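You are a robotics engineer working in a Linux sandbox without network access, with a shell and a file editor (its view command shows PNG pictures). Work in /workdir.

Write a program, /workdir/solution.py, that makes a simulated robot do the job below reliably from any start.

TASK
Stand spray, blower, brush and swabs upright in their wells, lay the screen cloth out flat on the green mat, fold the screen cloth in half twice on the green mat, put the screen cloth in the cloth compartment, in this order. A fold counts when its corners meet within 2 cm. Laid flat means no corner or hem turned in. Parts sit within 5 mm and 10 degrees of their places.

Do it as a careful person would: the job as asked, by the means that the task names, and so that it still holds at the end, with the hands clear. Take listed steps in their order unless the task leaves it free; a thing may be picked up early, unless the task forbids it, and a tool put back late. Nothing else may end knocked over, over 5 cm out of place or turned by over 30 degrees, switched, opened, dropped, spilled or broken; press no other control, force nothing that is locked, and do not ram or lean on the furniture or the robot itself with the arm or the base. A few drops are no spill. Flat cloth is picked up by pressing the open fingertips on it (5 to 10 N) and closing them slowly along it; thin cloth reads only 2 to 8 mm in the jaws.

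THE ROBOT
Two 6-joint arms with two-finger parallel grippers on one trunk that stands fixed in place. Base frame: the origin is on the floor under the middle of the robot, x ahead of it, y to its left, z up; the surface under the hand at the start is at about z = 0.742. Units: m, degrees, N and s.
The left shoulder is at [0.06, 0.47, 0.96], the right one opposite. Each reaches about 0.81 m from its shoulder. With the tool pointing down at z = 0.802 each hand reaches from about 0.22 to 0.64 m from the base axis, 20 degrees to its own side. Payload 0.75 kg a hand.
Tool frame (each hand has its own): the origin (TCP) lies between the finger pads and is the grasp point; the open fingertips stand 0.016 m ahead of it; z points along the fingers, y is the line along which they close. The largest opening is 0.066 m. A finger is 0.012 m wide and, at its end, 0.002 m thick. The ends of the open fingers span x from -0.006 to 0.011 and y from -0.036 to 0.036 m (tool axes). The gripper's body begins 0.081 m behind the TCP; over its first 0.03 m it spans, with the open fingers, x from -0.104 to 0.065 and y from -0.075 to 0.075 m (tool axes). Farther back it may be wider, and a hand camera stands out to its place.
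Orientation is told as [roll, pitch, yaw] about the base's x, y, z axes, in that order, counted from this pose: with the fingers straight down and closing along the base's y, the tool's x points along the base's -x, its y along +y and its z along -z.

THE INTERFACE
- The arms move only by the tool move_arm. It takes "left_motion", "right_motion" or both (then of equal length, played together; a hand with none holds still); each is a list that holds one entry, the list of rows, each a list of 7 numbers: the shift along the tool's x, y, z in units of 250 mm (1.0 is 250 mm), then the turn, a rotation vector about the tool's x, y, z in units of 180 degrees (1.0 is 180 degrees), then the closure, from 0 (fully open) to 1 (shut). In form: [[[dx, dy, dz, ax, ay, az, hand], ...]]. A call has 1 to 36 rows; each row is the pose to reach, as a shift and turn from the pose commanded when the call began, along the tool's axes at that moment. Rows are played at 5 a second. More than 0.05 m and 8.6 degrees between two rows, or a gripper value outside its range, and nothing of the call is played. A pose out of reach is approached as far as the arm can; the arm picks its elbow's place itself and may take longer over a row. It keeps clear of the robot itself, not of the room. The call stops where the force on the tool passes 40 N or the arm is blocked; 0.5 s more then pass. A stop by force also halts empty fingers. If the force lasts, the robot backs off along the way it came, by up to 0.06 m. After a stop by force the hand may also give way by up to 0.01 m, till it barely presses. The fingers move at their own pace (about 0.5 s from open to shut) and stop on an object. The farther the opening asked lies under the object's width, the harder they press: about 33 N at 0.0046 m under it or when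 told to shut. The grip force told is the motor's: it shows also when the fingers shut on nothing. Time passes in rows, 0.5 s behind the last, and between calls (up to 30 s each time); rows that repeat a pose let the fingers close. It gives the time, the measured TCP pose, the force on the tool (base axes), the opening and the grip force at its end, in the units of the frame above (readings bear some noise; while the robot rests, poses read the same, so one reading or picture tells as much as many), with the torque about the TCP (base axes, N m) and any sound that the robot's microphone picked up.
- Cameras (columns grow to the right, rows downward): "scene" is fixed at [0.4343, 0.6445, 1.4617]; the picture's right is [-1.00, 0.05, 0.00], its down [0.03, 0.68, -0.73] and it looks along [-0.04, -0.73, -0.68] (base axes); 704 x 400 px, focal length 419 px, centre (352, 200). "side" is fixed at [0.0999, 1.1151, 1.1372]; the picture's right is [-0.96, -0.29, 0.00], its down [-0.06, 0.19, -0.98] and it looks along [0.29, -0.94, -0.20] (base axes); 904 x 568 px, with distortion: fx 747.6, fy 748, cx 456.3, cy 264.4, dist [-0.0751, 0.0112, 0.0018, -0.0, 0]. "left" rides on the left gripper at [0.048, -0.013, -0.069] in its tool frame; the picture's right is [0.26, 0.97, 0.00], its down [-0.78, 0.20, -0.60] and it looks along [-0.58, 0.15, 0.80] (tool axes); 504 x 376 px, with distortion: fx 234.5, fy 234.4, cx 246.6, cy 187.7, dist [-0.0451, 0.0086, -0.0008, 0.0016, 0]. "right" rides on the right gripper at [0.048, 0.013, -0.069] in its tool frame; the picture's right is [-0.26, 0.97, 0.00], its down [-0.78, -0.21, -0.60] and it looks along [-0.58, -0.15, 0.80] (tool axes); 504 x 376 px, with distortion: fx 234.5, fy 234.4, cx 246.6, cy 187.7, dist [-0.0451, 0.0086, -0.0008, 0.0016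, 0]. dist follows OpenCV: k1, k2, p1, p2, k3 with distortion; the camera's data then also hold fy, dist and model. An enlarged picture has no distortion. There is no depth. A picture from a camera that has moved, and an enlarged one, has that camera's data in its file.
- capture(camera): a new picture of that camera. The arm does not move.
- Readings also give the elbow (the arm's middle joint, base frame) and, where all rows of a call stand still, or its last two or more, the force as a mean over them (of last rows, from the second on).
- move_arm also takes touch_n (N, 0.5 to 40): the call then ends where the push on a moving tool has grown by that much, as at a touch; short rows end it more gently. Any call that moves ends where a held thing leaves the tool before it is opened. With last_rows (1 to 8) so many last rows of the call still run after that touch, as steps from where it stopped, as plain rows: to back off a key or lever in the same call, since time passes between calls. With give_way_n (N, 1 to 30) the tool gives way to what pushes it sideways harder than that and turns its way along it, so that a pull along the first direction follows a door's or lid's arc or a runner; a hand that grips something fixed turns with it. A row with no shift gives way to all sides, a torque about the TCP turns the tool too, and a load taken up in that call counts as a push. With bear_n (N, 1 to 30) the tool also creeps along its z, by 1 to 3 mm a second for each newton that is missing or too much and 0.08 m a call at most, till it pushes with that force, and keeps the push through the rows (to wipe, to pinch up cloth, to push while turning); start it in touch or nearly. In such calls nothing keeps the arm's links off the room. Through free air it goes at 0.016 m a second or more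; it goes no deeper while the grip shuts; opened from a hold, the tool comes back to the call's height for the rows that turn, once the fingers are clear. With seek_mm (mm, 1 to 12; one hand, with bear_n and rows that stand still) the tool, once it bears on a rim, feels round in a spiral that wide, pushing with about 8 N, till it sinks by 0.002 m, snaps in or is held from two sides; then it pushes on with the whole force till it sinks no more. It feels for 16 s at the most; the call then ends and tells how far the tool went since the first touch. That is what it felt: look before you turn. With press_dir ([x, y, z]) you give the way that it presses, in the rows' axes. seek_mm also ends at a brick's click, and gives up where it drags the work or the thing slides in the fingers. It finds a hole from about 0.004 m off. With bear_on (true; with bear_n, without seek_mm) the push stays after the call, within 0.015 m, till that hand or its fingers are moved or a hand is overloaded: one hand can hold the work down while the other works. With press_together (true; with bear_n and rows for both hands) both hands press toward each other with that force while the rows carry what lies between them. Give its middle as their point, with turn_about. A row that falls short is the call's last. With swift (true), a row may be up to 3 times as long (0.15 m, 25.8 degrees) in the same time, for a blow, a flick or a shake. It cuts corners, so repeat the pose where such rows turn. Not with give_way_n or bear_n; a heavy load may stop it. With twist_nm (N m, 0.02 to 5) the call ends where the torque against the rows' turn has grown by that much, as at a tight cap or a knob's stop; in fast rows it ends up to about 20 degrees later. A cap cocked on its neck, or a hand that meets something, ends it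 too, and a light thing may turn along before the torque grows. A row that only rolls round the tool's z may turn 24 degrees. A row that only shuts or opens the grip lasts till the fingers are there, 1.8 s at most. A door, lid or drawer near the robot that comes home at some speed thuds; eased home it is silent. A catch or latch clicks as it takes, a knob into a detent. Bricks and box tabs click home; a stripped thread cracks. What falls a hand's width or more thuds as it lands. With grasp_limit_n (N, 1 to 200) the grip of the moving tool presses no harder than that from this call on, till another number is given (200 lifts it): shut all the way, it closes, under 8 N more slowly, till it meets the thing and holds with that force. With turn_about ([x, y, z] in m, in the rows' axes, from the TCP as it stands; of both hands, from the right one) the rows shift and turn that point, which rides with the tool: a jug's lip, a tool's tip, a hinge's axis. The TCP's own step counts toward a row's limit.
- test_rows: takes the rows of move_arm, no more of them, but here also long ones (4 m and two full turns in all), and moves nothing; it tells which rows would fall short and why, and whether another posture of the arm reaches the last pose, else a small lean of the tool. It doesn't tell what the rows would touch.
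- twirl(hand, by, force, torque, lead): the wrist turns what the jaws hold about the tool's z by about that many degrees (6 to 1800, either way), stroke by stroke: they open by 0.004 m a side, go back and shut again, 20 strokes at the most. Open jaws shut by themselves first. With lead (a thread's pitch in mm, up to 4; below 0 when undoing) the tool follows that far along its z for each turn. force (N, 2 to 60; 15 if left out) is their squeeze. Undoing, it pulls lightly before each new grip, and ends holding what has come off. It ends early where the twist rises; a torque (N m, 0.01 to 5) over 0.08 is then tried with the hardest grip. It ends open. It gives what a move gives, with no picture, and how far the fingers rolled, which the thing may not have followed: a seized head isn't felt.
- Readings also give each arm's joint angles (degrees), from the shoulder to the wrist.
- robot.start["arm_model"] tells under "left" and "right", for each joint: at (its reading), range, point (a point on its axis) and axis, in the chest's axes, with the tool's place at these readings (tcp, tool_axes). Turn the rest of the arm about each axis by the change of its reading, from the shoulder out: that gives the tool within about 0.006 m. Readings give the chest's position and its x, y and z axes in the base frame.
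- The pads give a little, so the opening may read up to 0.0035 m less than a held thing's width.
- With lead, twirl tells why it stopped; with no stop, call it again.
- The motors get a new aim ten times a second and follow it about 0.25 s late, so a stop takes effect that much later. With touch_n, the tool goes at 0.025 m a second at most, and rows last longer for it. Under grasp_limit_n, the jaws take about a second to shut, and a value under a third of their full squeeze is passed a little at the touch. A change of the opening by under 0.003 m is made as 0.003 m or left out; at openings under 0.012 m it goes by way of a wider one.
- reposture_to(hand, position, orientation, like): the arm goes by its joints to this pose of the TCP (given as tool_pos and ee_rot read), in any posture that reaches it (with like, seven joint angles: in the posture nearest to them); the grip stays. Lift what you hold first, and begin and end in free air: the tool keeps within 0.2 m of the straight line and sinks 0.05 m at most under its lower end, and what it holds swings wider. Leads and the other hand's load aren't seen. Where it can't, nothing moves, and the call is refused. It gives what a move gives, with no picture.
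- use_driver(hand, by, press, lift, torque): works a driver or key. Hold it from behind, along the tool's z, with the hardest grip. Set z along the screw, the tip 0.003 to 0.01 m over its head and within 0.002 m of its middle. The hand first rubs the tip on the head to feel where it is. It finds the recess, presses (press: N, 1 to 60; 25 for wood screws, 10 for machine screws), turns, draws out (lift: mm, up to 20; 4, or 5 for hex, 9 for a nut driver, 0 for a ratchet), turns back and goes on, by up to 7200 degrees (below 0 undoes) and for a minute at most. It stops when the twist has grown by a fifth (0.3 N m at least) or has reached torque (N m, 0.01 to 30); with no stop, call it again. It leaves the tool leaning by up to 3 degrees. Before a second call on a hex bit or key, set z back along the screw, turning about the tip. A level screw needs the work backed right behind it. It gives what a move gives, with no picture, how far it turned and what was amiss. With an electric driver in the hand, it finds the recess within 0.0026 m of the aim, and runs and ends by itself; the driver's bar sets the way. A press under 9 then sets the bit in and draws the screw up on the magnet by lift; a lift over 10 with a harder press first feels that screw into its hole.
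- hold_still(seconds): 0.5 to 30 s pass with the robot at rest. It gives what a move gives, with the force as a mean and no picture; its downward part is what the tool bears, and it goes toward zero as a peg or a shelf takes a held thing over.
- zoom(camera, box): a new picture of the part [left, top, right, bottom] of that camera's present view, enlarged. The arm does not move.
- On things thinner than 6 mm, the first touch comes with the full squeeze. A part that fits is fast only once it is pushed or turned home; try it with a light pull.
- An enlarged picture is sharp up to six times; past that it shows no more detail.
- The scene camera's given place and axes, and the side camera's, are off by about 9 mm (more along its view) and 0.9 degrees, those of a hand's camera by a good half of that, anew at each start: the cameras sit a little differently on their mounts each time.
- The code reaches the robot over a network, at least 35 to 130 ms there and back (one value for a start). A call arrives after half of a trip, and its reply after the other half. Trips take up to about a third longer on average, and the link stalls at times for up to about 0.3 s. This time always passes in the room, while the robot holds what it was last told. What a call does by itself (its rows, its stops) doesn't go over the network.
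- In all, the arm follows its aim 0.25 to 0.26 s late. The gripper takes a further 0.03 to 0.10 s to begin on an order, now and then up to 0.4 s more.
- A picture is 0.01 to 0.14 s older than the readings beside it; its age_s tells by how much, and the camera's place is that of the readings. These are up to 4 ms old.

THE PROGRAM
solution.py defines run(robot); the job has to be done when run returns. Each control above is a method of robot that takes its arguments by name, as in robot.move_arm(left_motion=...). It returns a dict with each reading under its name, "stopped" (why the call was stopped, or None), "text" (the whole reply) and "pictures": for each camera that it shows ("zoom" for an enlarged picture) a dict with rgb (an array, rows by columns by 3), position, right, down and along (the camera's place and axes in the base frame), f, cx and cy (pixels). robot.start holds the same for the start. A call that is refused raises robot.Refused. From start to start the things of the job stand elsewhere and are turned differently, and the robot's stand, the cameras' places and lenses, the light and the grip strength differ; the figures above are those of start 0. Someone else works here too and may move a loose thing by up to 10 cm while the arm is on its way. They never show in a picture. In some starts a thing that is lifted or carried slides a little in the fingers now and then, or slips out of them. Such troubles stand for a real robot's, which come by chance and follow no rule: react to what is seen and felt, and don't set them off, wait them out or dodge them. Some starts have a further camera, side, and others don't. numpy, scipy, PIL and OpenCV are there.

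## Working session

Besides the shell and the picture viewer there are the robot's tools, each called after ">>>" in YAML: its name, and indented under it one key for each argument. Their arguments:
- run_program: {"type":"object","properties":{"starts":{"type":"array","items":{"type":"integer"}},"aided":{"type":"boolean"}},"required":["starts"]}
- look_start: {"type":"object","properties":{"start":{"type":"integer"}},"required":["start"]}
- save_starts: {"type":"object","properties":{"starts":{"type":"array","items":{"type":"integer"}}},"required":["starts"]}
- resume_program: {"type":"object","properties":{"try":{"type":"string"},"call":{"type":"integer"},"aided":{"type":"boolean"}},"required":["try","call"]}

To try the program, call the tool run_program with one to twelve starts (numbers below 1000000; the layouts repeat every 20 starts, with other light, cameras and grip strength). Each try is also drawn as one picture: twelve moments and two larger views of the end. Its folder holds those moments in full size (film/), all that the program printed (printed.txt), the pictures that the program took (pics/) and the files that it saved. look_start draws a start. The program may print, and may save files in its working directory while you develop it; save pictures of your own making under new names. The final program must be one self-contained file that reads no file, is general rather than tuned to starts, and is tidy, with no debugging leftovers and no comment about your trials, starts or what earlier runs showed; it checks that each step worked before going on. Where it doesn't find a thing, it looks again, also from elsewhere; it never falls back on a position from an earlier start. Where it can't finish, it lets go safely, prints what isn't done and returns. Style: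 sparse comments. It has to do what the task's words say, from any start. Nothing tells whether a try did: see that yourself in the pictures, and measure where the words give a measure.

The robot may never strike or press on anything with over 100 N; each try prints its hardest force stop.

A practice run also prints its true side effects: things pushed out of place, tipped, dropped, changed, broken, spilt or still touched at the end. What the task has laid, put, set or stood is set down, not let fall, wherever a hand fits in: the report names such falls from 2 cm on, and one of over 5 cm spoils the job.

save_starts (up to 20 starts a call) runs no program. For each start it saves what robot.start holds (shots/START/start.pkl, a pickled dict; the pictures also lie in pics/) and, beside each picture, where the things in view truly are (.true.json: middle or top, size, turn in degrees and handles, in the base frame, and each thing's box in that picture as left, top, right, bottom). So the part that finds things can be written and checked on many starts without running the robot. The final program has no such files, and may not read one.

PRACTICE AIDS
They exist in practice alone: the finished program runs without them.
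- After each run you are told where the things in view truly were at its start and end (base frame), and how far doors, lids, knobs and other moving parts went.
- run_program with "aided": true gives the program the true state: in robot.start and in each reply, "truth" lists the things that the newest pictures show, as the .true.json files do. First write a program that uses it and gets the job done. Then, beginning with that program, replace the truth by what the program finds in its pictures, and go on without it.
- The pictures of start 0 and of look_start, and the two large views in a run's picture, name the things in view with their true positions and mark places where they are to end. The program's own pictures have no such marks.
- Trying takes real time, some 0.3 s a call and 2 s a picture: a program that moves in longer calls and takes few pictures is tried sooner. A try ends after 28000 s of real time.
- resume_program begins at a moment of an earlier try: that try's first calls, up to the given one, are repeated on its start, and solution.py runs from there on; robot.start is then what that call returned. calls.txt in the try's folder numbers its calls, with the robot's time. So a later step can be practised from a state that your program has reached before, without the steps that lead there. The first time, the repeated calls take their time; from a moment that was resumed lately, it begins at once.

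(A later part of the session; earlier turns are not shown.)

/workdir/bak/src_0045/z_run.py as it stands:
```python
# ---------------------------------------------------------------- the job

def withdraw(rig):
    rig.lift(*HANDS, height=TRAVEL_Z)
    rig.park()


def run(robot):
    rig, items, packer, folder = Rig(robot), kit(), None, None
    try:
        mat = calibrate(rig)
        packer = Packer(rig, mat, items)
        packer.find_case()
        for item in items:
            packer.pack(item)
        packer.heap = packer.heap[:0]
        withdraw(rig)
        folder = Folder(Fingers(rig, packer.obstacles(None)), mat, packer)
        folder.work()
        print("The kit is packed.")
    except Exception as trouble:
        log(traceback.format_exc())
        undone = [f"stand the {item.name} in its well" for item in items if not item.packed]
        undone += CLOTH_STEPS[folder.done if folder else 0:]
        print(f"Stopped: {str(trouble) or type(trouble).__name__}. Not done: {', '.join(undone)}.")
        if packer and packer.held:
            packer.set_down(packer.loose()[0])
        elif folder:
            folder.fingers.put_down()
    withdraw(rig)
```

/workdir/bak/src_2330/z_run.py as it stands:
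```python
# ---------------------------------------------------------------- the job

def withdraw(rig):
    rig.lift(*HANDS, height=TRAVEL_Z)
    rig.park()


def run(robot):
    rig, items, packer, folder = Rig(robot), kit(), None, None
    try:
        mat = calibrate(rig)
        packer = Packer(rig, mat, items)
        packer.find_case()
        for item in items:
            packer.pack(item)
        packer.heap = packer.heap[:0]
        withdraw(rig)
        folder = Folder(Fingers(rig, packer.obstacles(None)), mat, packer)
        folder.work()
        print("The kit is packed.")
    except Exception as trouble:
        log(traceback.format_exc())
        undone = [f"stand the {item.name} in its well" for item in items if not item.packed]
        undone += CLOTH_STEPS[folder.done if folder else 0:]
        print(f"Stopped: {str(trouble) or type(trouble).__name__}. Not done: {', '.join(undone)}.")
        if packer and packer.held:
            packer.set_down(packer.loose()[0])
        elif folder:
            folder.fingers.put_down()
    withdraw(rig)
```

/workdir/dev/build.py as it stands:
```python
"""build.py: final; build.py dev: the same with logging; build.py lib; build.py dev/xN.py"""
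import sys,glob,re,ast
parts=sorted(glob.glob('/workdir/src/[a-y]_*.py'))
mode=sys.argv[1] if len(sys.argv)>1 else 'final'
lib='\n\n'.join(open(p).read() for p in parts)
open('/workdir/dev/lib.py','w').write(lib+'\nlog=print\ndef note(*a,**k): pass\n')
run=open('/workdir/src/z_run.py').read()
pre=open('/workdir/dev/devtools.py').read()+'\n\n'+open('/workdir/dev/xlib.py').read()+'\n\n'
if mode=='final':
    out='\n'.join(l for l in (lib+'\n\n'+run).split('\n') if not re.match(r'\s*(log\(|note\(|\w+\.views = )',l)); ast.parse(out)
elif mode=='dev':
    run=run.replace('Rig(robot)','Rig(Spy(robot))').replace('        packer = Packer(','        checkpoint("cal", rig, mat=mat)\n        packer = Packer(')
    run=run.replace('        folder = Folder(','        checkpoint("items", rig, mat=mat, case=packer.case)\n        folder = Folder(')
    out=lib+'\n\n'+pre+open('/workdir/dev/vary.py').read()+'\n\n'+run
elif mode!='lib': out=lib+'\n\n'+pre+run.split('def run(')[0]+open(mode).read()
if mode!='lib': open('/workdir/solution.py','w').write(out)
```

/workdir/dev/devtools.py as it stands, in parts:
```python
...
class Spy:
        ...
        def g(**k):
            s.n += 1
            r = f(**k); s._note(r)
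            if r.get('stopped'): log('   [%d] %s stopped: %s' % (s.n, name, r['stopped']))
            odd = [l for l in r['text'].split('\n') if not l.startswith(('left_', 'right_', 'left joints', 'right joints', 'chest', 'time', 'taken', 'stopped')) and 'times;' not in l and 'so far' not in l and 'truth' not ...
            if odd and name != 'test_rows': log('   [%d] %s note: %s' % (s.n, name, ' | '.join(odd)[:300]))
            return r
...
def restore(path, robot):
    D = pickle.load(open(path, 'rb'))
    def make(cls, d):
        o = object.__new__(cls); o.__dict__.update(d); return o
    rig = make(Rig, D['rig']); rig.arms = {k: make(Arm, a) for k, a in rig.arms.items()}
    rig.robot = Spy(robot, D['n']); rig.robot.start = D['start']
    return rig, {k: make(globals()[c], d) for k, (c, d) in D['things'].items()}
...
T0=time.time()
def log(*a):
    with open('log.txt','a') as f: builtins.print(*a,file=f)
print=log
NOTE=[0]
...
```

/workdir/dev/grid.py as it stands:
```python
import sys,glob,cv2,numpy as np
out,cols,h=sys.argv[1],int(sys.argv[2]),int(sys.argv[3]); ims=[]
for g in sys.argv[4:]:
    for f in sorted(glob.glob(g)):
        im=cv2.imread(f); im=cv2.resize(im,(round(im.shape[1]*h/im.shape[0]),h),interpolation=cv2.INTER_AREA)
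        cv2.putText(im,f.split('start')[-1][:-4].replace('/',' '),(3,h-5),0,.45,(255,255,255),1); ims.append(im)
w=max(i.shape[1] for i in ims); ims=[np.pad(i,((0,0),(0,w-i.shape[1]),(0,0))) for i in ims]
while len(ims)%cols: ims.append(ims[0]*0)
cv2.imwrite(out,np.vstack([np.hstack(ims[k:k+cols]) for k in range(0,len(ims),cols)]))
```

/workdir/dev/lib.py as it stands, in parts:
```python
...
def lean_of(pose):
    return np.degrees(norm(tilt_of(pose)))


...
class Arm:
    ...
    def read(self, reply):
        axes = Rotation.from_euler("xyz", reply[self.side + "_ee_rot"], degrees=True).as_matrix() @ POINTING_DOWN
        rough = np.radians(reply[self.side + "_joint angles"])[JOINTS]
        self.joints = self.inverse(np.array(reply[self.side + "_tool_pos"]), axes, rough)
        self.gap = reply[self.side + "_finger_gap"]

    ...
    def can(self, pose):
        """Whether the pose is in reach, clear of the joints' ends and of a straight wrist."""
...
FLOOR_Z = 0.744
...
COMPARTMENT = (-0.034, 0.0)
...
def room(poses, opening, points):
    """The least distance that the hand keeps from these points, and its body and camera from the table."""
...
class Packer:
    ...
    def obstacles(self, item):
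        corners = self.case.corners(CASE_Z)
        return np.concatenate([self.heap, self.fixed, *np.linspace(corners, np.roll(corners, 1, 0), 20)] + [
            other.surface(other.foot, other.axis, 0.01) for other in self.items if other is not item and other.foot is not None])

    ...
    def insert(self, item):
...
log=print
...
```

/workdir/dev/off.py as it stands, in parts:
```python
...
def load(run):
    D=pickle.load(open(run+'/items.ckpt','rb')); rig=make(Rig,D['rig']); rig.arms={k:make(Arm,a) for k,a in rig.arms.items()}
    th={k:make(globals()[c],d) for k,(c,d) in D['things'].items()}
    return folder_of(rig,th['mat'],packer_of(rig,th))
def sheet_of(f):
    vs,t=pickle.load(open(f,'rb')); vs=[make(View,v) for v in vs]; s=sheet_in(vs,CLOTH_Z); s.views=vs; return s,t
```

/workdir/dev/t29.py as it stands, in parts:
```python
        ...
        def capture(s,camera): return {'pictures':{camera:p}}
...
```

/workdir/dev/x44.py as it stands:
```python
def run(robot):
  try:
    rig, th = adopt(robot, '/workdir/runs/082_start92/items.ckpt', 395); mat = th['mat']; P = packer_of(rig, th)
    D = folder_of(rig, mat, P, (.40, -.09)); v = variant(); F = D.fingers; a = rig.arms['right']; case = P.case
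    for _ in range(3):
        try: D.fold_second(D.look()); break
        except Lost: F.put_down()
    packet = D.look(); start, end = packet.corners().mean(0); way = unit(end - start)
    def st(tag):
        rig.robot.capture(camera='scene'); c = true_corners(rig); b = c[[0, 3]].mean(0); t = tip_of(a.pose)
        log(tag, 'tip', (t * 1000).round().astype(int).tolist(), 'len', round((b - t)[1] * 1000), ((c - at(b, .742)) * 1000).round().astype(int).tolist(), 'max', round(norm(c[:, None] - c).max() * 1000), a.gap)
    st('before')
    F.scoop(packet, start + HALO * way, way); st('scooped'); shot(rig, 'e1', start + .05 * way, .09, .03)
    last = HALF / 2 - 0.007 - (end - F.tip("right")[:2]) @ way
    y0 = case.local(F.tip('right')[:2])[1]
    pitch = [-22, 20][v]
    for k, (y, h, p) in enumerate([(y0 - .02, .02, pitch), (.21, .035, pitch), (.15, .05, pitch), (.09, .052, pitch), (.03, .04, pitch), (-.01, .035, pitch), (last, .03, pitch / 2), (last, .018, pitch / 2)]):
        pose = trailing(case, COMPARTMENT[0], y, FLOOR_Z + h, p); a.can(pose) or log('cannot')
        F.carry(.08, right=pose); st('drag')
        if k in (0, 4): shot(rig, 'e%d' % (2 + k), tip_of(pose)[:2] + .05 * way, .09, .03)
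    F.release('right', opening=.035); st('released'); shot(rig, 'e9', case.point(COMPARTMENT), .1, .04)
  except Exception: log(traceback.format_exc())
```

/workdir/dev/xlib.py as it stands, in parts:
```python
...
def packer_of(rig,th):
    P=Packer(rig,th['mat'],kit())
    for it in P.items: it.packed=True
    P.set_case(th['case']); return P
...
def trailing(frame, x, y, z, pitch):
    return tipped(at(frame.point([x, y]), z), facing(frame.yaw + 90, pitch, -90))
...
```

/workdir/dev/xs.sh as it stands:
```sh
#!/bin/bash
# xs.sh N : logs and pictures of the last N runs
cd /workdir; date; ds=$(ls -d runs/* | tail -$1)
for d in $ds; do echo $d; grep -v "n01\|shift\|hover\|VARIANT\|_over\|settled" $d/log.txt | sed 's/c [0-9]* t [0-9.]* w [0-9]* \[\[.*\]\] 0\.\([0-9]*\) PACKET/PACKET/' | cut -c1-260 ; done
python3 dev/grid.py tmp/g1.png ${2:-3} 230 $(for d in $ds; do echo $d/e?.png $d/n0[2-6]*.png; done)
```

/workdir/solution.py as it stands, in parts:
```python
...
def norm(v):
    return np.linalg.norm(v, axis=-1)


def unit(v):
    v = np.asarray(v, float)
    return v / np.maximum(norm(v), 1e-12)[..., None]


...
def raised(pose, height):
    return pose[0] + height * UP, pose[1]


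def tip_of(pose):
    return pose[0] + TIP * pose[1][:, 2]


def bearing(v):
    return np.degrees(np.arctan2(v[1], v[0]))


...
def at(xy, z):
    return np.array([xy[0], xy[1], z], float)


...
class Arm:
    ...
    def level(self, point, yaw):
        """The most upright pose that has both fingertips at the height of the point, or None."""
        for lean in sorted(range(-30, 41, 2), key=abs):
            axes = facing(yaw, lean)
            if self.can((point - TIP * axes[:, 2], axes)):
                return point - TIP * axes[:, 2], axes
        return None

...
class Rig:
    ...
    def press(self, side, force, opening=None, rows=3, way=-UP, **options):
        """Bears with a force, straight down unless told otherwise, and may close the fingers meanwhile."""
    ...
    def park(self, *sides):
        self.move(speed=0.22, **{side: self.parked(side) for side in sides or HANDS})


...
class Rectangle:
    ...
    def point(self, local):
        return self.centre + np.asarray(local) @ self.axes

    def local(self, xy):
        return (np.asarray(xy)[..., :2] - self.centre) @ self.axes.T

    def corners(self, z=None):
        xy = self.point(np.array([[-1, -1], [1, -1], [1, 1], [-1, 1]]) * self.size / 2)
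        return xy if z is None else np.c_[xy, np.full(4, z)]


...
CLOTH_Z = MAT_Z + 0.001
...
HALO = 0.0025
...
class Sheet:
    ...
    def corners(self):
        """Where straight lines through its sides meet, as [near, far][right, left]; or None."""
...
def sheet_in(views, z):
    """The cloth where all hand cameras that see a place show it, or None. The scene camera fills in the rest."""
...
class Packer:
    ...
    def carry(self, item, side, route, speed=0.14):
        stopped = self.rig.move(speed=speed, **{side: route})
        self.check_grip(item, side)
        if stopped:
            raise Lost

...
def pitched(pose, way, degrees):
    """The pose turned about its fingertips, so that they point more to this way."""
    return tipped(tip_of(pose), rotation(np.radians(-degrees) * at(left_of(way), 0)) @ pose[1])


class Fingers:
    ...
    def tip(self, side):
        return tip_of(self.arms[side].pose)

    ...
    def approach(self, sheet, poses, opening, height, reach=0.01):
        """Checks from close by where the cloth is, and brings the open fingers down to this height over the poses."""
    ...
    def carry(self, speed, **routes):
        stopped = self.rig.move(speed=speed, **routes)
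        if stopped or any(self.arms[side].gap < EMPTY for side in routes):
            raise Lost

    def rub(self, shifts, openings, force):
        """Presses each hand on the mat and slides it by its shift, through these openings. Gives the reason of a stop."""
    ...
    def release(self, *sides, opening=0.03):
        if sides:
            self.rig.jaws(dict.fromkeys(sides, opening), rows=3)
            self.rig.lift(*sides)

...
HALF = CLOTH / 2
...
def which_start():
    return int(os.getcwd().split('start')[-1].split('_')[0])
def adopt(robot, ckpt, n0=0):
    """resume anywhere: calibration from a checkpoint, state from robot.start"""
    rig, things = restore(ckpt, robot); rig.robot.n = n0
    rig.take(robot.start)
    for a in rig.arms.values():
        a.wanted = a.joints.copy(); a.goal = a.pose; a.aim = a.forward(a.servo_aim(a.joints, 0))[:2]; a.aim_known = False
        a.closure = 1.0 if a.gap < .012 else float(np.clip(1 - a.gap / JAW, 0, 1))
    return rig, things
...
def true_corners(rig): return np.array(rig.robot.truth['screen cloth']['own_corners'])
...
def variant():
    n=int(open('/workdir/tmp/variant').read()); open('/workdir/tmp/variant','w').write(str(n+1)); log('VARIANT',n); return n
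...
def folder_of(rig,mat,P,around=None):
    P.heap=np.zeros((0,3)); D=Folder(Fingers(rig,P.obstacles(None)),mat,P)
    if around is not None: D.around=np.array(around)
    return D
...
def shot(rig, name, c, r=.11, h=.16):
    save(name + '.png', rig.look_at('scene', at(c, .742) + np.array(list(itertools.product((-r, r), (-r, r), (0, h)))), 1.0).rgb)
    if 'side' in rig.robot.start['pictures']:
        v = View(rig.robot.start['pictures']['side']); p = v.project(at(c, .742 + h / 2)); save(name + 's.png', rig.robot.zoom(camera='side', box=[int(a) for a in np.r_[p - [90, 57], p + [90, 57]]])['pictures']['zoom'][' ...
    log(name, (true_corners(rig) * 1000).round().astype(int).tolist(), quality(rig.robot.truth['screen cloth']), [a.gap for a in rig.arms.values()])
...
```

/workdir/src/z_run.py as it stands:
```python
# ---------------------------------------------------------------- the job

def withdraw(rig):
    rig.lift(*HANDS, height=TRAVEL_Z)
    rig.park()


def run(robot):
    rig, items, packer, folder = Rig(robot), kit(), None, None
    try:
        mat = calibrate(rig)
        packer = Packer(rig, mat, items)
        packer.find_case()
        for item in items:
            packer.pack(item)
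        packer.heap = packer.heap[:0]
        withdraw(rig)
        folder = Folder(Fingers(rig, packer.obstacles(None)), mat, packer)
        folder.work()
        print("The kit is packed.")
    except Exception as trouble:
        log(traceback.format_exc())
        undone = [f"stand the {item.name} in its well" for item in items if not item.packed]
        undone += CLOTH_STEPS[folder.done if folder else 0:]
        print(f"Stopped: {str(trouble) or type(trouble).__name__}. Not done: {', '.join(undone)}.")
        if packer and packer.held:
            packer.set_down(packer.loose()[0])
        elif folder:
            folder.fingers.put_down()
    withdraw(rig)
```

```bash
cd /workdir; python3 dev/build.py lib; cat dev/off.py | head -30; cat > /tmp/r.py <<'E'
import sys; sys.path.insert(0,'/workdir/dev')
exec(open('/workdir/dev/lib.py').read()); exec(open('/workdir/dev/devtools.py').read().replace('print=log','').replace("def log(","def log_(")); exec(open('/workdir/dev/xlib.py').read())
class R: pass
import glob
for f in ['runs/120_start110','runs/120_start116','runs/082_start92']+[g[:-11] for g in glob.glob('runs/*_start101/items.ckpt')+glob.glob('runs/*_start81/items.ckpt')]:
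    D=pickle.load(open(f+'/items.ckpt','rb')); r=R(); r.start=D['start']; r.Refused=Exception
    rig,th=restore(f+'/items.ckpt',r); P=packer_of(rig,th); case=P.case; a=rig.arms['right']; ob=P.obstacles(None)
    print(f,case.centre,case.yaw)
    for y,h in [(.355,.02),(.28,.025),(.21,.035),(.15,.045),(.09,.045),(.03,.04),(-.05,.03),(-.055,.018)]:
        ok=[p for p in range(-60,61,2) if a.can(trailing(case,COMPARTMENT[0],y,FLOOR_Z+h,p))]
        print(y,h,min(ok),max(ok),[round(room([trailing(case,COMPARTMENT[0],y,FLOOR_Z+h,p)],0.012,ob)*1000) for p in (-45,-35,-22,0,10,20)])
E
python3 /tmp/r.py
```

```text
"""offline helpers: a Folder with no robot, from a run's checkpoint and stored looks"""
import sys,pickle,time,glob
sys.path.insert(0,'/workdir/dev')
src=open('/workdir/dev/lib.py').read()+'\n'+open('/workdir/dev/xlib.py').read()
exec(src); np.set_printoptions(linewidth=200, suppress=True, precision=3)
def make(cls,d):
    o=object.__new__(cls); o.__dict__.update(d); return o
def load(run):
    D=pickle.load(open(run+'/items.ckpt','rb')); rig=make(Rig,D['rig']); rig.arms={k:make(Arm,a) for k,a in rig.arms.items()}
    th={k:make(globals()[c],d) for k,(c,d) in D['things'].items()}
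    return folder_of(rig,th['mat'],packer_of(rig,th))
def sheet_of(f):
    vs,t=pickle.load(open(f,'rb')); vs=[make(View,v) for v in vs]; s=sheet_in(vs,CLOTH_Z); s.views=vs; return s,t
runs/120_start110 [ 0.42  -0.453] -0.018240490301023243
0.355 0.02 -32 60 [38, 50, 50, 50, 50, 50]
0.28 0.025 -54 60 [43, 50, 50, 50, 50, 50]
0.21 0.035 -60 60 [50, 50, 50, 50, 37, 25]
0.15 0.045 -60 60 [49, 45, 37, 31, 23, 23]
0.09 0.045 -60 60 [12, 10, 15, 21, 23, 22]
0.03 0.04 -60 60 [23, 23, 23, 26, 25, 20]
-0.05 0.03 -60 60 [15, 15, 19, 26, 6, -36]
-0.055 0.018 -60 60 [14, 14, 18, 21, 2, -45]
runs/120_start116 [ 0.417 -0.458] -0.3784045745019934
0.355 0.02 -34 60 [38, 50, 50, 50, 50, 50]
0.28 0.025 -54 60 [43, 50, 50, 50, 50, 50]
0.21 0.035 -60 60 [50, 50, 50, 50, 37, 25]
0.15 0.045 -60 60 [49, 45, 37, 31, 23, 23]
0.09 0.045 -60 60 [12, 10, 15, 21, 23, 22]
0.03 0.04 -60 60 [23, 23, 23, 26, 25, 19]
-0.05 0.03 -60 60 [15, 15, 19, 26, 6, -36]
-0.055 0.018 -60 60 [14, 14, 18, 21, 2, -44]
runs/082_start92 [ 0.416 -0.451] 0.1853017780075621
0.355 0.02 -34 60 [38, 50, 50, 50, 50, 50]
0.28 0.025 -54 60 [43, 50, 50, 50, 50, 50]
0.21 0.035 -60 60 [50, 50, 50, 50, 37, 25]
0.15 0.045 -60 60 [49, 45, 37, 31, 23, 23]
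0.09 0.045 -60 60 [12, 10, 15, 21, 23, 22]
0.03 0.04 -60 60 [23, 23, 23, 26, 25, 19]
-0.05 0.03 -60 60 [15, 15, 19, 26, 5, -36]
-0.055 0.018 -60 60 [14, 14, 18, 21, 2, -45]
runs/083_start101 [ 0.419 -0.506] -0.4604848017780778
0.355 0.02 -46 60 [38, 50, 50, 50, 50, 50]
0.28 0.025 -60 60 [43, 50, 50, 50, 50, 50]
0.21 0.035 -60 60 [50, 50, 50, 50, 37, 24]
0.15 0.045 -60 60 [49, 45, 37, 30, 23, 23]
0.09 0.045 -60 60 [12, 10, 15, 21, 23, 22]
0.03 0.04 -60 60 [23, 23, 23, 25, 24, 19]
-0.05 0.03 -60 60 [15, 15, 19, 25, 6, -36]
-0.055 0.018 -60 60 [13, 14, 18, 21, 2, -44]
runs/078_start81 [ 0.417 -0.51 ] -0.1713445886738874
0.355 0.02 -48 60 [38, 50, 50, 50, 50, 50]
0.28 0.025 -60 60 [43, 50, 50, 50, 50, 50]
0.21 0.035 -60 60 [50, 50, 50, 49, 37, 24]
0.15 0.045 -60 60 [49, 45, 37, 29, 23, 23]
0.09 0.045 -60 60 [12, 10, 15, 21, 23, 22]
0.03 0.04 -60 60 [23, 23, 23, 24, 23, 19]
-0.05 0.03 -60 60 [15, 15, 19, 24, 5, -37]
-0.055 0.018 -60 60 [12, 14, 18, 21, -2, -46]
```

```bash
cd /workdir; cat > dev/x45.py <<'E'
SRC={110:('120_start110',358,'n48_look',[1,2]),111:('120_start111',355,'n50_look',[1,2]),116:('120_start116',593,'n64_look',[0,1])}
def run(robot):
  try:
    name,call,look,low=SRC[which_start()]
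    rig, th = adopt(robot, '/workdir/runs/%s/items.ckpt'%name, call); mat = th['mat']; P = packer_of(rig, th)
    D = folder_of(rig, mat, P, (.39, -.03)); v = variant(); F = D.fingers; a = rig.arms['right']; case = P.case
    def mk(d):
        o=object.__new__(View); o.__dict__.update(d); return o
    packet = sheet_in([mk(d) for d in pickle.load(open('/workdir/runs/%s/%s.pkl'%(name,look),'rb'))[0]], CLOTH_Z)
    start, end = packet.corners().mean(0); way = unit(end - start)
    def st(tag):
        rig.robot.capture(camera='scene'); c = true_corners(rig); b = c[low].mean(0); t = tip_of(a.pose)
        log(tag, 'tip', (t * 1000).round().astype(int).tolist(), 'len', round((b - t)[1] * 1000), ((c - at(b, .742)) * 1000).round().astype(int).tolist(), 'max', round(norm(c[:, None] - c).max() * 1000), a.gap)
    st('before'); rig.park('left')
    V=eval(open('/workdir/tmp/vs').read())[v]; log(V)
    op=V.get('op',.036); out=V.get('out',.006)
    pose = a.level(at(start + HALO * way + way * (op / 2 - out), CLOTH_Z), bearing(way) - 90)
    F.approach(packet, {"right": pitched(pose, way, V.get('tilt',3))}, op, 0.002)
    if F.rub({"right": way * op * V.get('follow',.5)}, np.linspace(op, 0, 9)[1:], V.get('force',7)): rig.press("right", 7, 0.0, rows=2)
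    F.carry(0.06, right=[raised(a.goal, 0.004), raised(a.goal, V.get('up',.014))]); st('scooped')
    last = HALF / 2 - 0.007 - (end - F.tip("right")[:2]) @ way
    x0, y0 = case.local(F.tip('right')[:2]); pitch=V['pitch']; H=V.get('H',.047)
    legs=[[(x0, y0, .002+V.get('up',.014), pitch)], [(COMPARTMENT[0], .21, .03, pitch)], [(COMPARTMENT[0], y, h, pitch) for y,h in ((.15,H),(.09,H),(.03,.04))], [(COMPARTMENT[0], y, h, pitch) for y,h in ((last,.03),(last,.018))]]
    for k, leg in enumerate(legs):
        F.carry(.08, right=[trailing(case, x, y, FLOOR_Z + h, p) for x,y,h,p in leg]); st('drag')
        if k == 1: shot(rig, 'e2', tip_of(a.pose)[:2] + .05 * way, .09, .03)
    F.release('right', opening=.035); st('released'); shot(rig, 'e9', case.point(COMPARTMENT), .1, .04)
    log('off', case.local(np.array(rig.robot.truth['screen cloth']['centre'][:2]))-COMPARTMENT)
  except Exception: log(traceback.format_exc())
E
echo "[dict(pitch=-28), dict(pitch=0), dict(pitch=-28,tilt=7)]" > tmp/vs; echo 0 > tmp/variant; python3 dev/build.py dev/x45.py; grep -n "def which_start" -A2 solution.py
```

```text
2295:def which_start():
2296-    return int(os.getcwd().split('start')[-1].split('_')[0])
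2297-def adopt(robot, ckpt, n0=0):
```

>>> resume_program:
  try: "120_start110"
  call: 358
  aided: true

```text
start 110: the program ran to its end; ended at 701 s after 28 calls; force stops 0; side effects: none; picture: runs/123_start110/film.png
truly, at the start (base frame, m): spray bottle middle [0.547, 0.281, 0.799], turned 58.0 degrees; air blower middle [0.525, 0.164, 0.802], turned -85.0 degrees; dust brush middle [0.634, 0.127, 0.795], turned -87.0 degrees; swab tube middle [0.465, 0.199, 0.784], turned -129.0 degrees; screen cloth middle [0.342, 0.166, 0.759], its own corners [[0.321, 0.27, 0.741], [0.347, 0.176, 0.741], [0.432, 0.053, 0.743], [0.285, 0.206, 0.771]], 20% lying open; green mat top [0.46, -0.12, 0.742], turned 90.0 degrees; cloth compartment top [0.386, -0.455, 0.744], turned -90.0 degrees; sound lead middle [0.376, 0.575, 0.743]; video plug middle [0.511, 0.671, 0.746], turned -90.0 degrees; sound plug middle [0.513, 0.604, 0.745], turned -90.0 degrees; sound plug middle [0.513, 0.546, 0.745], turned -90.0 degrees; network lead middle [0.376, 0.45, 0.743]; network plug middle [0.512, 0.479, 0.747], turned -90.0 degrees; kit case middle [0.42, -0.455, 0.754], turned -90.0 degrees; network plug middle [0.512, 0.421, 0.747], turned -90.0 degrees
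truly, at the end (base frame, m): spray bottle middle [0.522, -0.379, 0.803], turned 25.0 degrees; air blower middle [0.52, -0.436, 0.806], turned -115.0 degrees; dust brush middle [0.521, -0.488, 0.799], turned -117.0 degrees; swab tube middle [0.521, -0.531, 0.788], turned -119.0 degrees; screen cloth middle [0.379, -0.455, 0.749], its own corners [[0.451, -0.394, 0.753], [0.441, -0.384, 0.745], [0.446, -0.382, 0.746], [0.449, -0.379, 0.752]], 27% lying open; green mat top [0.46, -0.12, 0.742], turned 90.0 degrees; cloth compartment top [0.386, -0.455, 0.744], turned -90.0 degrees; kit case middle [0.42, -0.455, 0.754], turned -90.0 degrees; sound lead middle [0.376, 0.575, 0.743]; network lead middle [0.376, 0.45, 0.743]; sound plug middle [0.513, 0.546, 0.745], turned -90.0 degrees; network plug middle [0.512, 0.479, 0.747], turned -90.0 degrees; sound plug middle [0.513, 0.604, 0.745], turned -90.0 degrees; network plug middle [0.512, 0.421, 0.747], turned -90.0 degrees; video plug middle [0.511, 0.671, 0.746], turned -90.0 degrees
```

```bash
cd /workdir; dev/xs.sh 1
```

```text
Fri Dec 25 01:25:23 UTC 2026
runs/123_start110
before tip [325, -139, 1100] len 183 [[3, 8, 11], [-3, -1, 1], [3, 2, 2], [9, 13, 6]] max 19 0.0656
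{'pitch': -28}
scooped tip [403, -61, 754] len 109 [[7, 2, 9], [-3, -2, 1], [2, 2, 2], [9, 12, 7]] max 19 0.0099
drag tip [392, -77, 757] len 115 [[4, -8, 10], [-3, -1, 1], [3, 1, 2], [7, 7, 8]] max 15 0.0099
drag tip [387, -243, 770] len 118 [[5, -9, 10], [-3, -2, 1], [3, 2, 2], [6, 8, 8]] max 16 0.0099
e2 [[456, -134, 752], [448, -127, 743], [454, -124, 744], [457, -118, 750]] PACKET max 16 [[2, -8, 10], [-6, -1, 1], [0, 2, 2], [3, 8, 8]] top 44 [0.066, 0.0099]
drag tip [386, -423, 783] len 115 [[8, -6, 11], [-3, -2, 1], [3, 2, 1], [7, 6, 3]] max 15 0.0099
drag tip [384, -509, 762] len 126 [[8, -11, 11], [-3, -2, 3], [3, 2, 4], [6, 4, 10]] max 16 0.0099
released tip [387, -501, 854] len 118 [[8, -11, 11], [-3, -1, 3], [3, 1, 4], [6, 4, 10]] max 16 0.0348
e9 [[451, -394, 753], [441, -384, 745], [446, -382, 746], [449, -379, 752]] PACKET max 16 [[4, -9, 11], [-6, 1, 3], [-1, 3, 4], [2, 6, 10]] top 25 [0.066, 0.0348]
off [-0.007 -0.002]
```

```bash
cd /workdir; echo "[dict(pitch=-28,follow=.8), dict(pitch=-28,tilt=7), dict(pitch=-28,tilt=0), dict(pitch=-28,op=.028)]" > tmp/vs; echo 0 > tmp/variant
```

```text
(no output)
```

>>> resume_program:
  try: "120_start110"
  call: 358
  aided: true

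```text
start 110: the program ran to its end; ended at 701 s after 28 calls; force stops 0; side effects: none; picture: runs/124_start110/film.png
truly, at the start (base frame, m): spray bottle middle [0.547, 0.281, 0.799], turned 58.0 degrees; air blower middle [0.525, 0.164, 0.802], turned -85.0 degrees; dust brush middle [0.634, 0.127, 0.795], turned -87.0 degrees; swab tube middle [0.465, 0.199, 0.784], turned -129.0 degrees; screen cloth middle [0.342, 0.166, 0.759], its own corners [[0.321, 0.27, 0.741], [0.347, 0.176, 0.741], [0.432, 0.053, 0.743], [0.285, 0.206, 0.771]], 20% lying open; green mat top [0.46, -0.12, 0.742], turned 90.0 degrees; cloth compartment top [0.386, -0.455, 0.744], turned -90.0 degrees; sound lead middle [0.376, 0.575, 0.743]; video plug middle [0.511, 0.671, 0.746], turned -90.0 degrees; sound plug middle [0.513, 0.604, 0.745], turned -90.0 degrees; sound plug middle [0.513, 0.546, 0.745], turned -90.0 degrees; network lead middle [0.376, 0.45, 0.743]; network plug middle [0.512, 0.479, 0.747], turned -90.0 degrees; kit case middle [0.42, -0.455, 0.754], turned -90.0 degrees; network plug middle [0.512, 0.421, 0.747], turned -90.0 degrees
truly, at the end (base frame, m): spray bottle middle [0.522, -0.379, 0.803], turned 25.0 degrees; air blower middle [0.52, -0.436, 0.806], turned -115.0 degrees; dust brush middle [0.521, -0.488, 0.799], turned -117.0 degrees; swab tube middle [0.521, -0.531, 0.788], turned -119.0 degrees; screen cloth middle [0.384, -0.443, 0.748], its own corners [[0.457, -0.384, 0.753], [0.45, -0.375, 0.745], [0.453, -0.373, 0.746], [0.456, -0.369, 0.751]], 26% lying open; green mat top [0.46, -0.12, 0.742], turned 90.0 degrees; cloth compartment top [0.386, -0.455, 0.744], turned -90.0 degrees; kit case middle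 [0.42, -0.455, 0.754], turned -90.0 degrees; sound lead middle [0.376, 0.575, 0.743]; network lead middle [0.376, 0.45, 0.743]; sound plug middle [0.513, 0.546, 0.745], turned -90.0 degrees; network plug middle [0.512, 0.479, 0.747], turned -90.0 degrees; sound plug middle [0.513, 0.604, 0.745], turned -90.0 degrees; network plug middle [0.512, 0.421, 0.747], turned -90.0 degrees; video plug middle [0.511, 0.671, 0.746], turned -90.0 degrees
```

```bash
cd /workdir; dev/xs.sh 1
```

```text
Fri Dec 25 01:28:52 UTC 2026
runs/124_start110
before tip [325, -139, 1100] len 183 [[3, 8, 11], [-3, -1, 1], [3, 2, 2], [9, 13, 6]] max 19 0.0656
{'pitch': -28, 'follow': 0.8}
scooped tip [403, -49, 755] len 116 [[3, 6, 9], [-2, -3, 1], [2, 3, 2], [6, 16, 5]] max 20 0.0095
drag tip [387, -74, 756] len 121 [[4, -7, 10], [-2, -2, 1], [2, 2, 2], [5, 9, 8]] max 16 0.0095
drag tip [386, -244, 771] len 116 [[5, -8, 9], [-3, -2, 1], [3, 2, 2], [6, 9, 8]] max 17 0.0095
e2 [[458, -136, 751], [451, -130, 743], [456, -125, 744], [459, -119, 750]] PACKET max 17 [[2, -9, 9], [-5, -3, 1], [0, 3, 2], [3, 9, 8]] top 46 [0.066, 0.0095]
drag tip [385, -424, 783] len 112 [[6, -5, 13], [-2, -2, 1], [2, 2, 1], [5, 8, 4]] max 16 0.0095
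drag tip [384, -496, 761] len 122 [[6, -11, 11], [-2, -2, 3], [2, 2, 4], [5, 5, 8]] max 15 0.0095
released tip [387, -489, 854] len 115 [[6, -10, 11], [-2, -1, 3], [2, 1, 4], [5, 5, 9]] max 15 0.035
e9 [[457, -384, 753], [450, -375, 745], [453, -373, 746], [456, -369, 751]] PACKET max 15 [[3, -9, 11], [-4, 0, 3], [-1, 2, 4], [2, 6, 9]] top 23 [0.066, 0.035]
off [-0.002  0.01 ]
```

```bash
cd /workdir; echo "[dict(pitch=-28,tilt=8), dict(pitch=-28,op=.027)]" > tmp/vs; echo 0 > tmp/variant
```

```text
(no output)
```

>>> resume_program:
  try: "120_start110"
  call: 358
  aided: true

```text
start 110: the program ran to its end; ended at 704 s after 29 calls; force stops 0; side effects: none; picture: runs/125_start110/film.png
truly, at the start (base frame, m): spray bottle middle [0.547, 0.281, 0.799], turned 58.0 degrees; air blower middle [0.525, 0.164, 0.802], turned -85.0 degrees; dust brush middle [0.634, 0.127, 0.795], turned -87.0 degrees; swab tube middle [0.465, 0.199, 0.784], turned -129.0 degrees; screen cloth middle [0.342, 0.166, 0.759], its own corners [[0.321, 0.27, 0.741], [0.347, 0.176, 0.741], [0.432, 0.053, 0.743], [0.285, 0.206, 0.771]], 20% lying open; green mat top [0.46, -0.12, 0.742], turned 90.0 degrees; cloth compartment top [0.386, -0.455, 0.744], turned -90.0 degrees; sound lead middle [0.376, 0.575, 0.743]; video plug middle [0.511, 0.671, 0.746], turned -90.0 degrees; sound plug middle [0.513, 0.604, 0.745], turned -90.0 degrees; sound plug middle [0.513, 0.546, 0.745], turned -90.0 degrees; network lead middle [0.376, 0.45, 0.743]; network plug middle [0.512, 0.479, 0.747], turned -90.0 degrees; kit case middle [0.42, -0.455, 0.754], turned -90.0 degrees; network plug middle [0.512, 0.421, 0.747], turned -90.0 degrees
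truly, at the end (base frame, m): spray bottle middle [0.522, -0.379, 0.803], turned 25.0 degrees; air blower middle [0.52, -0.436, 0.806], turned -115.0 degrees; dust brush middle [0.521, -0.488, 0.799], turned -117.0 degrees; swab tube middle [0.521, -0.531, 0.788], turned -119.0 degrees; screen cloth middle [0.375, -0.458, 0.749], its own corners [[0.444, -0.388, 0.752], [0.431, -0.386, 0.745], [0.436, -0.384, 0.747], [0.44, -0.375, 0.75]], 27% lying open; green mat top [0.46, -0.12, 0.742], turned 90.0 degrees; cloth compartment top [0.386, -0.455, 0.744], turned -90.0 degrees; kit case middle [0.42, -0.455, 0.754], turned -90.0 degrees; sound lead middle [0.376, 0.575, 0.743]; network lead middle [0.376, 0.45, 0.743]; sound plug middle [0.513, 0.546, 0.745], turned -90.0 degrees; network plug middle [0.512, 0.479, 0.747], turned -90.0 degrees; sound plug middle [0.513, 0.604, 0.745], turned -90.0 degrees; network plug middle [0.512, 0.421, 0.747], turned -90.0 degrees; video plug middle [0.511, 0.671, 0.746], turned -90.0 degrees
```

>>> resume_program:
  try: "120_start110"
  call: 358
  aided: true

```text
start 110: the program ran to its end; ended at 702 s after 28 calls; force stops 0; side effects: none; picture: runs/126_start110/film.png
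truly, at the start (base frame, m): spray bottle middle [0.547, 0.281, 0.799], turned 58.0 degrees; air blower middle [0.525, 0.164, 0.802], turned -85.0 degrees; dust brush middle [0.634, 0.127, 0.795], turned -87.0 degrees; swab tube middle [0.465, 0.199, 0.784], turned -129.0 degrees; screen cloth middle [0.342, 0.166, 0.759], its own corners [[0.321, 0.27, 0.741], [0.347, 0.176, 0.741], [0.432, 0.053, 0.743], [0.285, 0.206, 0.771]], 20% lying open; green mat top [0.46, -0.12, 0.742], turned 90.0 degrees; cloth compartment top [0.386, -0.455, 0.744], turned -90.0 degrees; sound lead middle [0.376, 0.575, 0.743]; video plug middle [0.511, 0.671, 0.746], turned -90.0 degrees; sound plug middle [0.513, 0.604, 0.745], turned -90.0 degrees; sound plug middle [0.513, 0.546, 0.745], turned -90.0 degrees; network lead middle [0.376, 0.45, 0.743]; network plug middle [0.512, 0.479, 0.747], turned -90.0 degrees; kit case middle [0.42, -0.455, 0.754], turned -90.0 degrees; network plug middle [0.512, 0.421, 0.747], turned -90.0 degrees
truly, at the end (base frame, m): spray bottle middle [0.522, -0.379, 0.803], turned 25.0 degrees; air blower middle [0.52, -0.436, 0.806], turned -115.0 degrees; dust brush middle [0.521, -0.488, 0.799], turned -117.0 degrees; swab tube middle [0.521, -0.531, 0.788], turned -119.0 degrees; screen cloth middle [0.383, -0.475, 0.749], its own corners [[0.456, -0.408, 0.754], [0.445, -0.407, 0.745], [0.449, -0.404, 0.746], [0.458, -0.405, 0.749]], 27% lying open; green mat top [0.46, -0.12, 0.742], turned 90.0 degrees; cloth compartment top [0.386, -0.455, 0.744], turned -90.0 degrees; kit case middle [0.42, -0.455, 0.754], turned -90.0 degrees; sound lead middle [0.376, 0.575, 0.743]; network lead middle [0.376, 0.45, 0.743]; sound plug middle [0.513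, 0.546, 0.745], turned -90.0 degrees; network plug middle [0.512, 0.479, 0.747], turned -90.0 degrees; sound plug middle [0.513, 0.604, 0.745], turned -90.0 degrees; network plug middle [0.512, 0.421, 0.747], turned -90.0 degrees; video plug middle [0.511, 0.671, 0.746], turned -90.0 degrees
```

```bash
cd /workdir; dev/xs.sh 2
```

```text
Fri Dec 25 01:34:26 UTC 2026
runs/125_start110
before tip [325, -139, 1100] len 183 [[3, 8, 11], [-3, -1, 1], [3, 2, 2], [9, 13, 6]] max 19 0.0656
{'pitch': -28, 'tilt': 8}
scooped tip [401, -60, 754] len 112 [[6, 3, 9], [-3, -2, 1], [3, 2, 2], [9, 13, 7]] max 19 0.0095
drag tip [391, -76, 759] len 107 [[5, 0, 9], [-3, -1, 1], [3, 1, 3], [8, 11, 7]] max 17 0.0078
drag tip [385, -244, 770] len 113 [[6, 1, 9], [-3, -2, 1], [3, 2, 2], [7, 12, 8]] max 17 0.0078
e2 [[447, -130, 751], [439, -132, 743], [444, -129, 744], [448, -119, 750]] PACKET max 17 [[3, -3, 9], [-6, -5, 1], [-1, -2, 2], [4, 9, 8]] top 49 [0.066, 0.0078]
drag tip [385, -424, 784] len 106 [[9, 3, 9], [-3, -2, 1], [3, 2, 1], [8, 12, 2]] max 17 0.0078
drag tip [385, -507, 762] len 122 [[11, -4, 10], [-3, -1, 3], [3, 1, 5], [7, 9, 8]] max 15 0.0078
released tip [386, -499, 854] len 114 [[11, -3, 10], [-3, -1, 3], [3, 1, 5], [7, 10, 8]] max 15 0.035
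e9 [[444, -388, 752], [431, -386, 745], [436, -384, 747], [440, -375, 750]] PACKET max 15 [[6, -5, 10], [-7, -3, 3], [-2, -1, 5], [2, 8, 8]] top 24 [0.066, 0.035]
off [-0.011 -0.005]
runs/126_start110
before tip [325, -139, 1100] len 183 [[3, 8, 11], [-3, -1, 1], [3, 2, 2], [9, 13, 6]] max 19 0.0656
{'pitch': -28, 'op': 0.027}
scooped tip [401, -69, 756] len 112 [[5, 3, 11], [-3, -1, 1], [3, 2, 2], [9, 7, 6]] max 15 0.0043
drag tip [394, -78, 756] len 106 [[5, -1, 11], [-3, -2, 1], [3, 2, 2], [9, 3, 6]] max 14 0.0043
drag tip [386, -244, 770] len 103 [[5, 0, 11], [-3, -1, 1], [3, 2, 2], [9, 4, 6]] max 14 0.0043
e2 [[458, -141, 753], [450, -142, 743], [456, -139, 744], [462, -137, 748]] PACKET max 13 [[2, -1, 11], [-7, -2, 1], [-1, 1, 2], [6, 3, 6]] top 47 [0.066, 0.0043]
drag tip [386, -424, 783] len 87 [[8, 12, 21], [-4, -3, 2], [4, 3, 5], [10, 11, 15]] max 26 0.0043
drag tip [385, -516, 762] len 111 [[8, -2, 12], [-2, -2, 3], [2, 1, 4], [10, 0, 7]] max 13 0.0043
released tip [387, -508, 854] len 103 [[9, -3, 12], [-2, -2, 3], [2, 1, 4], [11, 0, 7]] max 14 0.0352
e9 [[456, -408, 754], [445, -407, 745], [449, -404, 746], [458, -405, 749]] PACKET max 14 [[4, -2, 12], [-7, -1, 3], [-3, 2, 4], [6, 1, 7]] top 22 [0.066, 0.0352]
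off [-0.003 -0.022]
```

```bash
cd /workdir; echo "[dict(pitch=-28,tilt=13)]" > tmp/vs; echo 0 > tmp/variant
```

```text
(no output)
```

>>> resume_program:
  try: "120_start110"
  call: 358
  aided: true

```text
start 110: the program ran to its end; ended at 702 s after 28 calls; force stops 0; side effects: none; picture: runs/127_start110/film.png
truly, at the start (base frame, m): spray bottle middle [0.547, 0.281, 0.799], turned 58.0 degrees; air blower middle [0.525, 0.164, 0.802], turned -85.0 degrees; dust brush middle [0.634, 0.127, 0.795], turned -87.0 degrees; swab tube middle [0.465, 0.199, 0.784], turned -129.0 degrees; screen cloth middle [0.342, 0.166, 0.759], its own corners [[0.321, 0.27, 0.741], [0.347, 0.176, 0.741], [0.432, 0.053, 0.743], [0.285, 0.206, 0.771]], 20% lying open; green mat top [0.46, -0.12, 0.742], turned 90.0 degrees; cloth compartment top [0.386, -0.455, 0.744], turned -90.0 degrees; sound lead middle [0.376, 0.575, 0.743]; video plug middle [0.511, 0.671, 0.746], turned -90.0 degrees; sound plug middle [0.513, 0.604, 0.745], turned -90.0 degrees; sound plug middle [0.513, 0.546, 0.745], turned -90.0 degrees; network lead middle [0.376, 0.45, 0.743]; network plug middle [0.512, 0.479, 0.747], turned -90.0 degrees; kit case middle [0.42, -0.455, 0.754], turned -90.0 degrees; network plug middle [0.512, 0.421, 0.747], turned -90.0 degrees
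truly, at the end (base frame, m): spray bottle middle [0.522, -0.379, 0.803], turned 25.0 degrees; air blower middle [0.52, -0.436, 0.806], turned -115.0 degrees; dust brush middle [0.521, -0.488, 0.799], turned -117.0 degrees; swab tube middle [0.521, -0.531, 0.788], turned -119.0 degrees; screen cloth middle [0.375, -0.46, 0.749], its own corners [[0.443, -0.39, 0.752], [0.432, -0.388, 0.745], [0.436, -0.385, 0.747], [0.44, -0.378, 0.749]], 27% lying open; green mat top [0.46, -0.12, 0.742], turned 90.0 degrees; cloth compartment top [0.386, -0.455, 0.744], turned -90.0 degrees; kit case middle [0.42, -0.455, 0.754], turned -90.0 degrees; sound lead middle [0.376, 0.575, 0.743]; network lead middle [0.376, 0.45, 0.743]; sound plug middle [0.513, 0.546, 0.745], turned -90.0 degrees; network plug middle [0.512, 0.479, 0.747], turned -90.0 degrees; sound plug middle [0.513, 0.604, 0.745], turned -90.0 degrees; network plug middle [0.512, 0.421, 0.747], turned -90.0 degrees; video plug middle [0.511, 0.671, 0.746], turned -90.0 degrees
```

```bash
cd /workdir; dev/xs.sh 1; dev/xs.sh 5 >/dev/null; python3 dev/grid.py tmp/g.png 4 250 runs/12[4-7]_start110/e2.png runs/12[4-7]_start110/e9.png
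```

```text
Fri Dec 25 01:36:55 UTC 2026
runs/127_start110
before tip [325, -139, 1100] len 183 [[3, 8, 11], [-3, -1, 1], [3, 2, 2], [9, 13, 6]] max 19 0.0656
{'pitch': -28, 'tilt': 13}
scooped tip [401, -60, 755] len 114 [[5, 2, 9], [-3, -2, 1], [3, 2, 3], [8, 11, 6]] max 17 0.0095
drag tip [391, -75, 759] len 106 [[6, 1, 9], [-3, -1, 1], [3, 1, 3], [8, 10, 6]] max 16 0.0078
drag tip [386, -243, 771] len 112 [[6, 2, 9], [-3, -2, 1], [3, 2, 3], [7, 11, 6]] max 16 0.0077
e2 [[449, -130, 751], [441, -133, 743], [446, -130, 745], [450, -121, 748]] PACKET max 15 [[3, -2, 9], [-6, -5, 1], [-1, -2, 3], [4, 8, 6]] top 50 [0.066, 0.0077]
drag tip [386, -424, 783] len 107 [[9, 2, 9], [-3, -2, 1], [3, 2, 1], [8, 10, 3]] max 15 0.0077
drag tip [383, -508, 761] len 121 [[9, -3, 10], [-2, -1, 3], [2, 1, 5], [6, 8, 7]] max 13 0.0077
released tip [387, -499, 854] len 113 [[9, -4, 10], [-2, -2, 3], [2, 2, 5], [6, 9, 7]] max 13 0.0355
e9 [[443, -390, 752], [432, -388, 745], [436, -385, 747], [440, -378, 749]] PACKET max 13 [[5, -5, 10], [-6, -3, 3], [-2, 0, 5], [2, 7, 7]] top 24 [0.066, 0.0355]
off [-0.011 -0.007]
```

View /workdir/tmp/g.png

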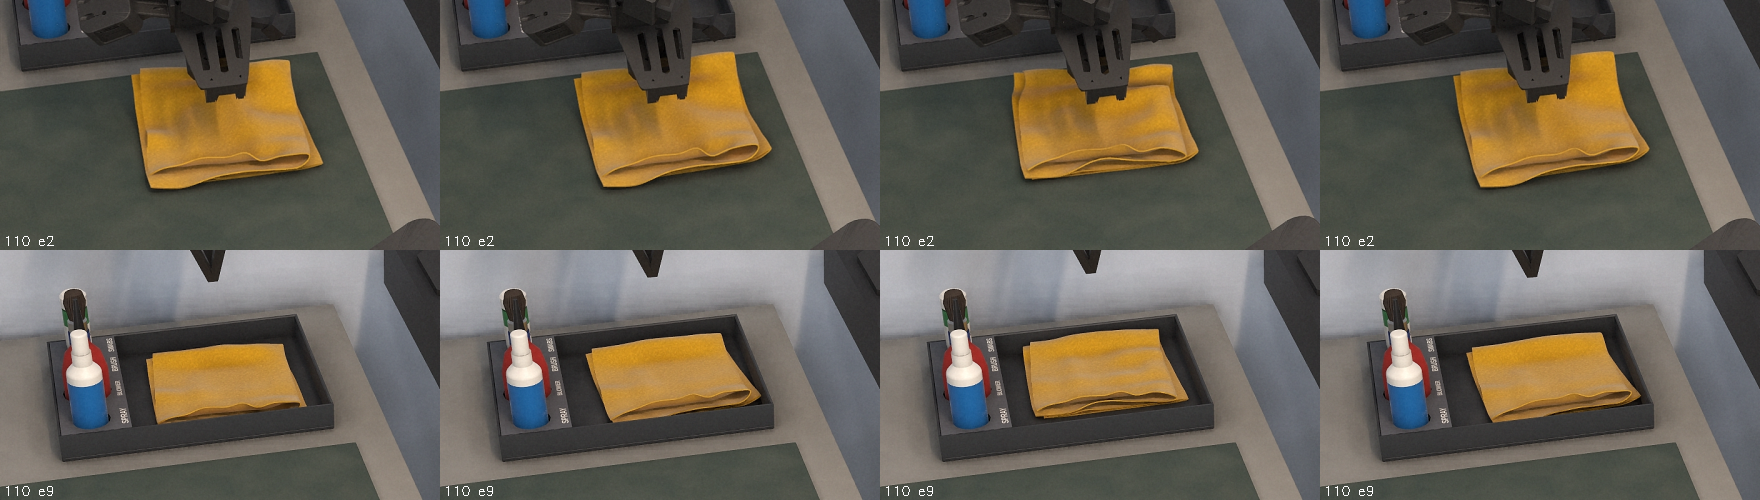

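```bash
cd /workdir; cat > /tmp/r2.py <<'E'
exec(open('/workdir/dev/off.py').read())
s,t=sheet_of('runs/120_start110/n48_look.pkl'); print(s.corners(), s.corners().mean(0), t['centre'])
D=load('runs/120_start110'); a=D.rig.arms['right']; st,en=s.corners().mean(0); way=unit(en-st)
p=a.level(at(st+way*(HALO+.012),CLOTH_Z),bearing(way)-90); print(tip_of(p),lean_of(p), p[1])
E
python3 /tmp/r2.py; cat runs/127_start110/log.txt | head -8 | cut -c1-250; tail -32 runs/127_start110/calls.txt | cut -c1-200 | head -20
```

```text
[[[ 0.32  -0.082]
  [ 0.322  0.062]]

 [[ 0.47  -0.089]
  [ 0.476  0.059]]] [[ 0.395 -0.085]
 [ 0.399  0.06 ]] [0.396, -0.018, 0.747]
[ 0.395 -0.071  0.743] 0.0 [[-1.     0.027  0.   ]
 [ 0.027  1.     0.   ]
 [ 0.     0.    -1.   ]]
VARIANT 0
before tip [325, -139, 1100] len 183 [[3, 8, 11], [-3, -1, 1], [3, 2, 2], [9, 13, 6]] max 19 0.0656
{'pitch': -28, 'tilt': 13}
shift [ 0.001 -0.004] 0.82 68
  settled [('right', array([ 0.8, -1.1, -0.5]), array([-0.2,  0.1, -0. ,  0. ,  0.1,  0.1]), True)]
scooped tip [401, -60, 755] len 114 [[5, 2, 9], [-3, -2, 1], [3, 2, 3], [8, 11, 6]] max 17 0.0095
drag tip [391, -75, 759] len 106 [[6, 1, 9], [-3, -1, 1], [3, 1, 3], [8, 10, 6]] max 16 0.0078
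drag tip [386, -243, 771] len 112 [[6, 2, 9], [-3, -2, 1], [3, 2, 3], [7, 11, 6]] max 16 0.0077
355 667.3 s move_arm
356 667.4 s capture
357 667.4 s capture
358 667.5 s zoom
359 668.0 s capture
360 668.8 s reposture_to
361 672.3 s move_arm
362 673.1 s reposture_to
363 676.1 s move_arm
364 676.2 s capture
365 678.5 s move_arm
366 679.5 s move_arm
367 680.7 s move_arm
368 683.4 s move_arm
369 685.0 s move_arm
370 685.0 s capture
371 687.7 s move_arm
372 687.7 s capture
373 691.4 s move_arm
374 691.5 s capture
```

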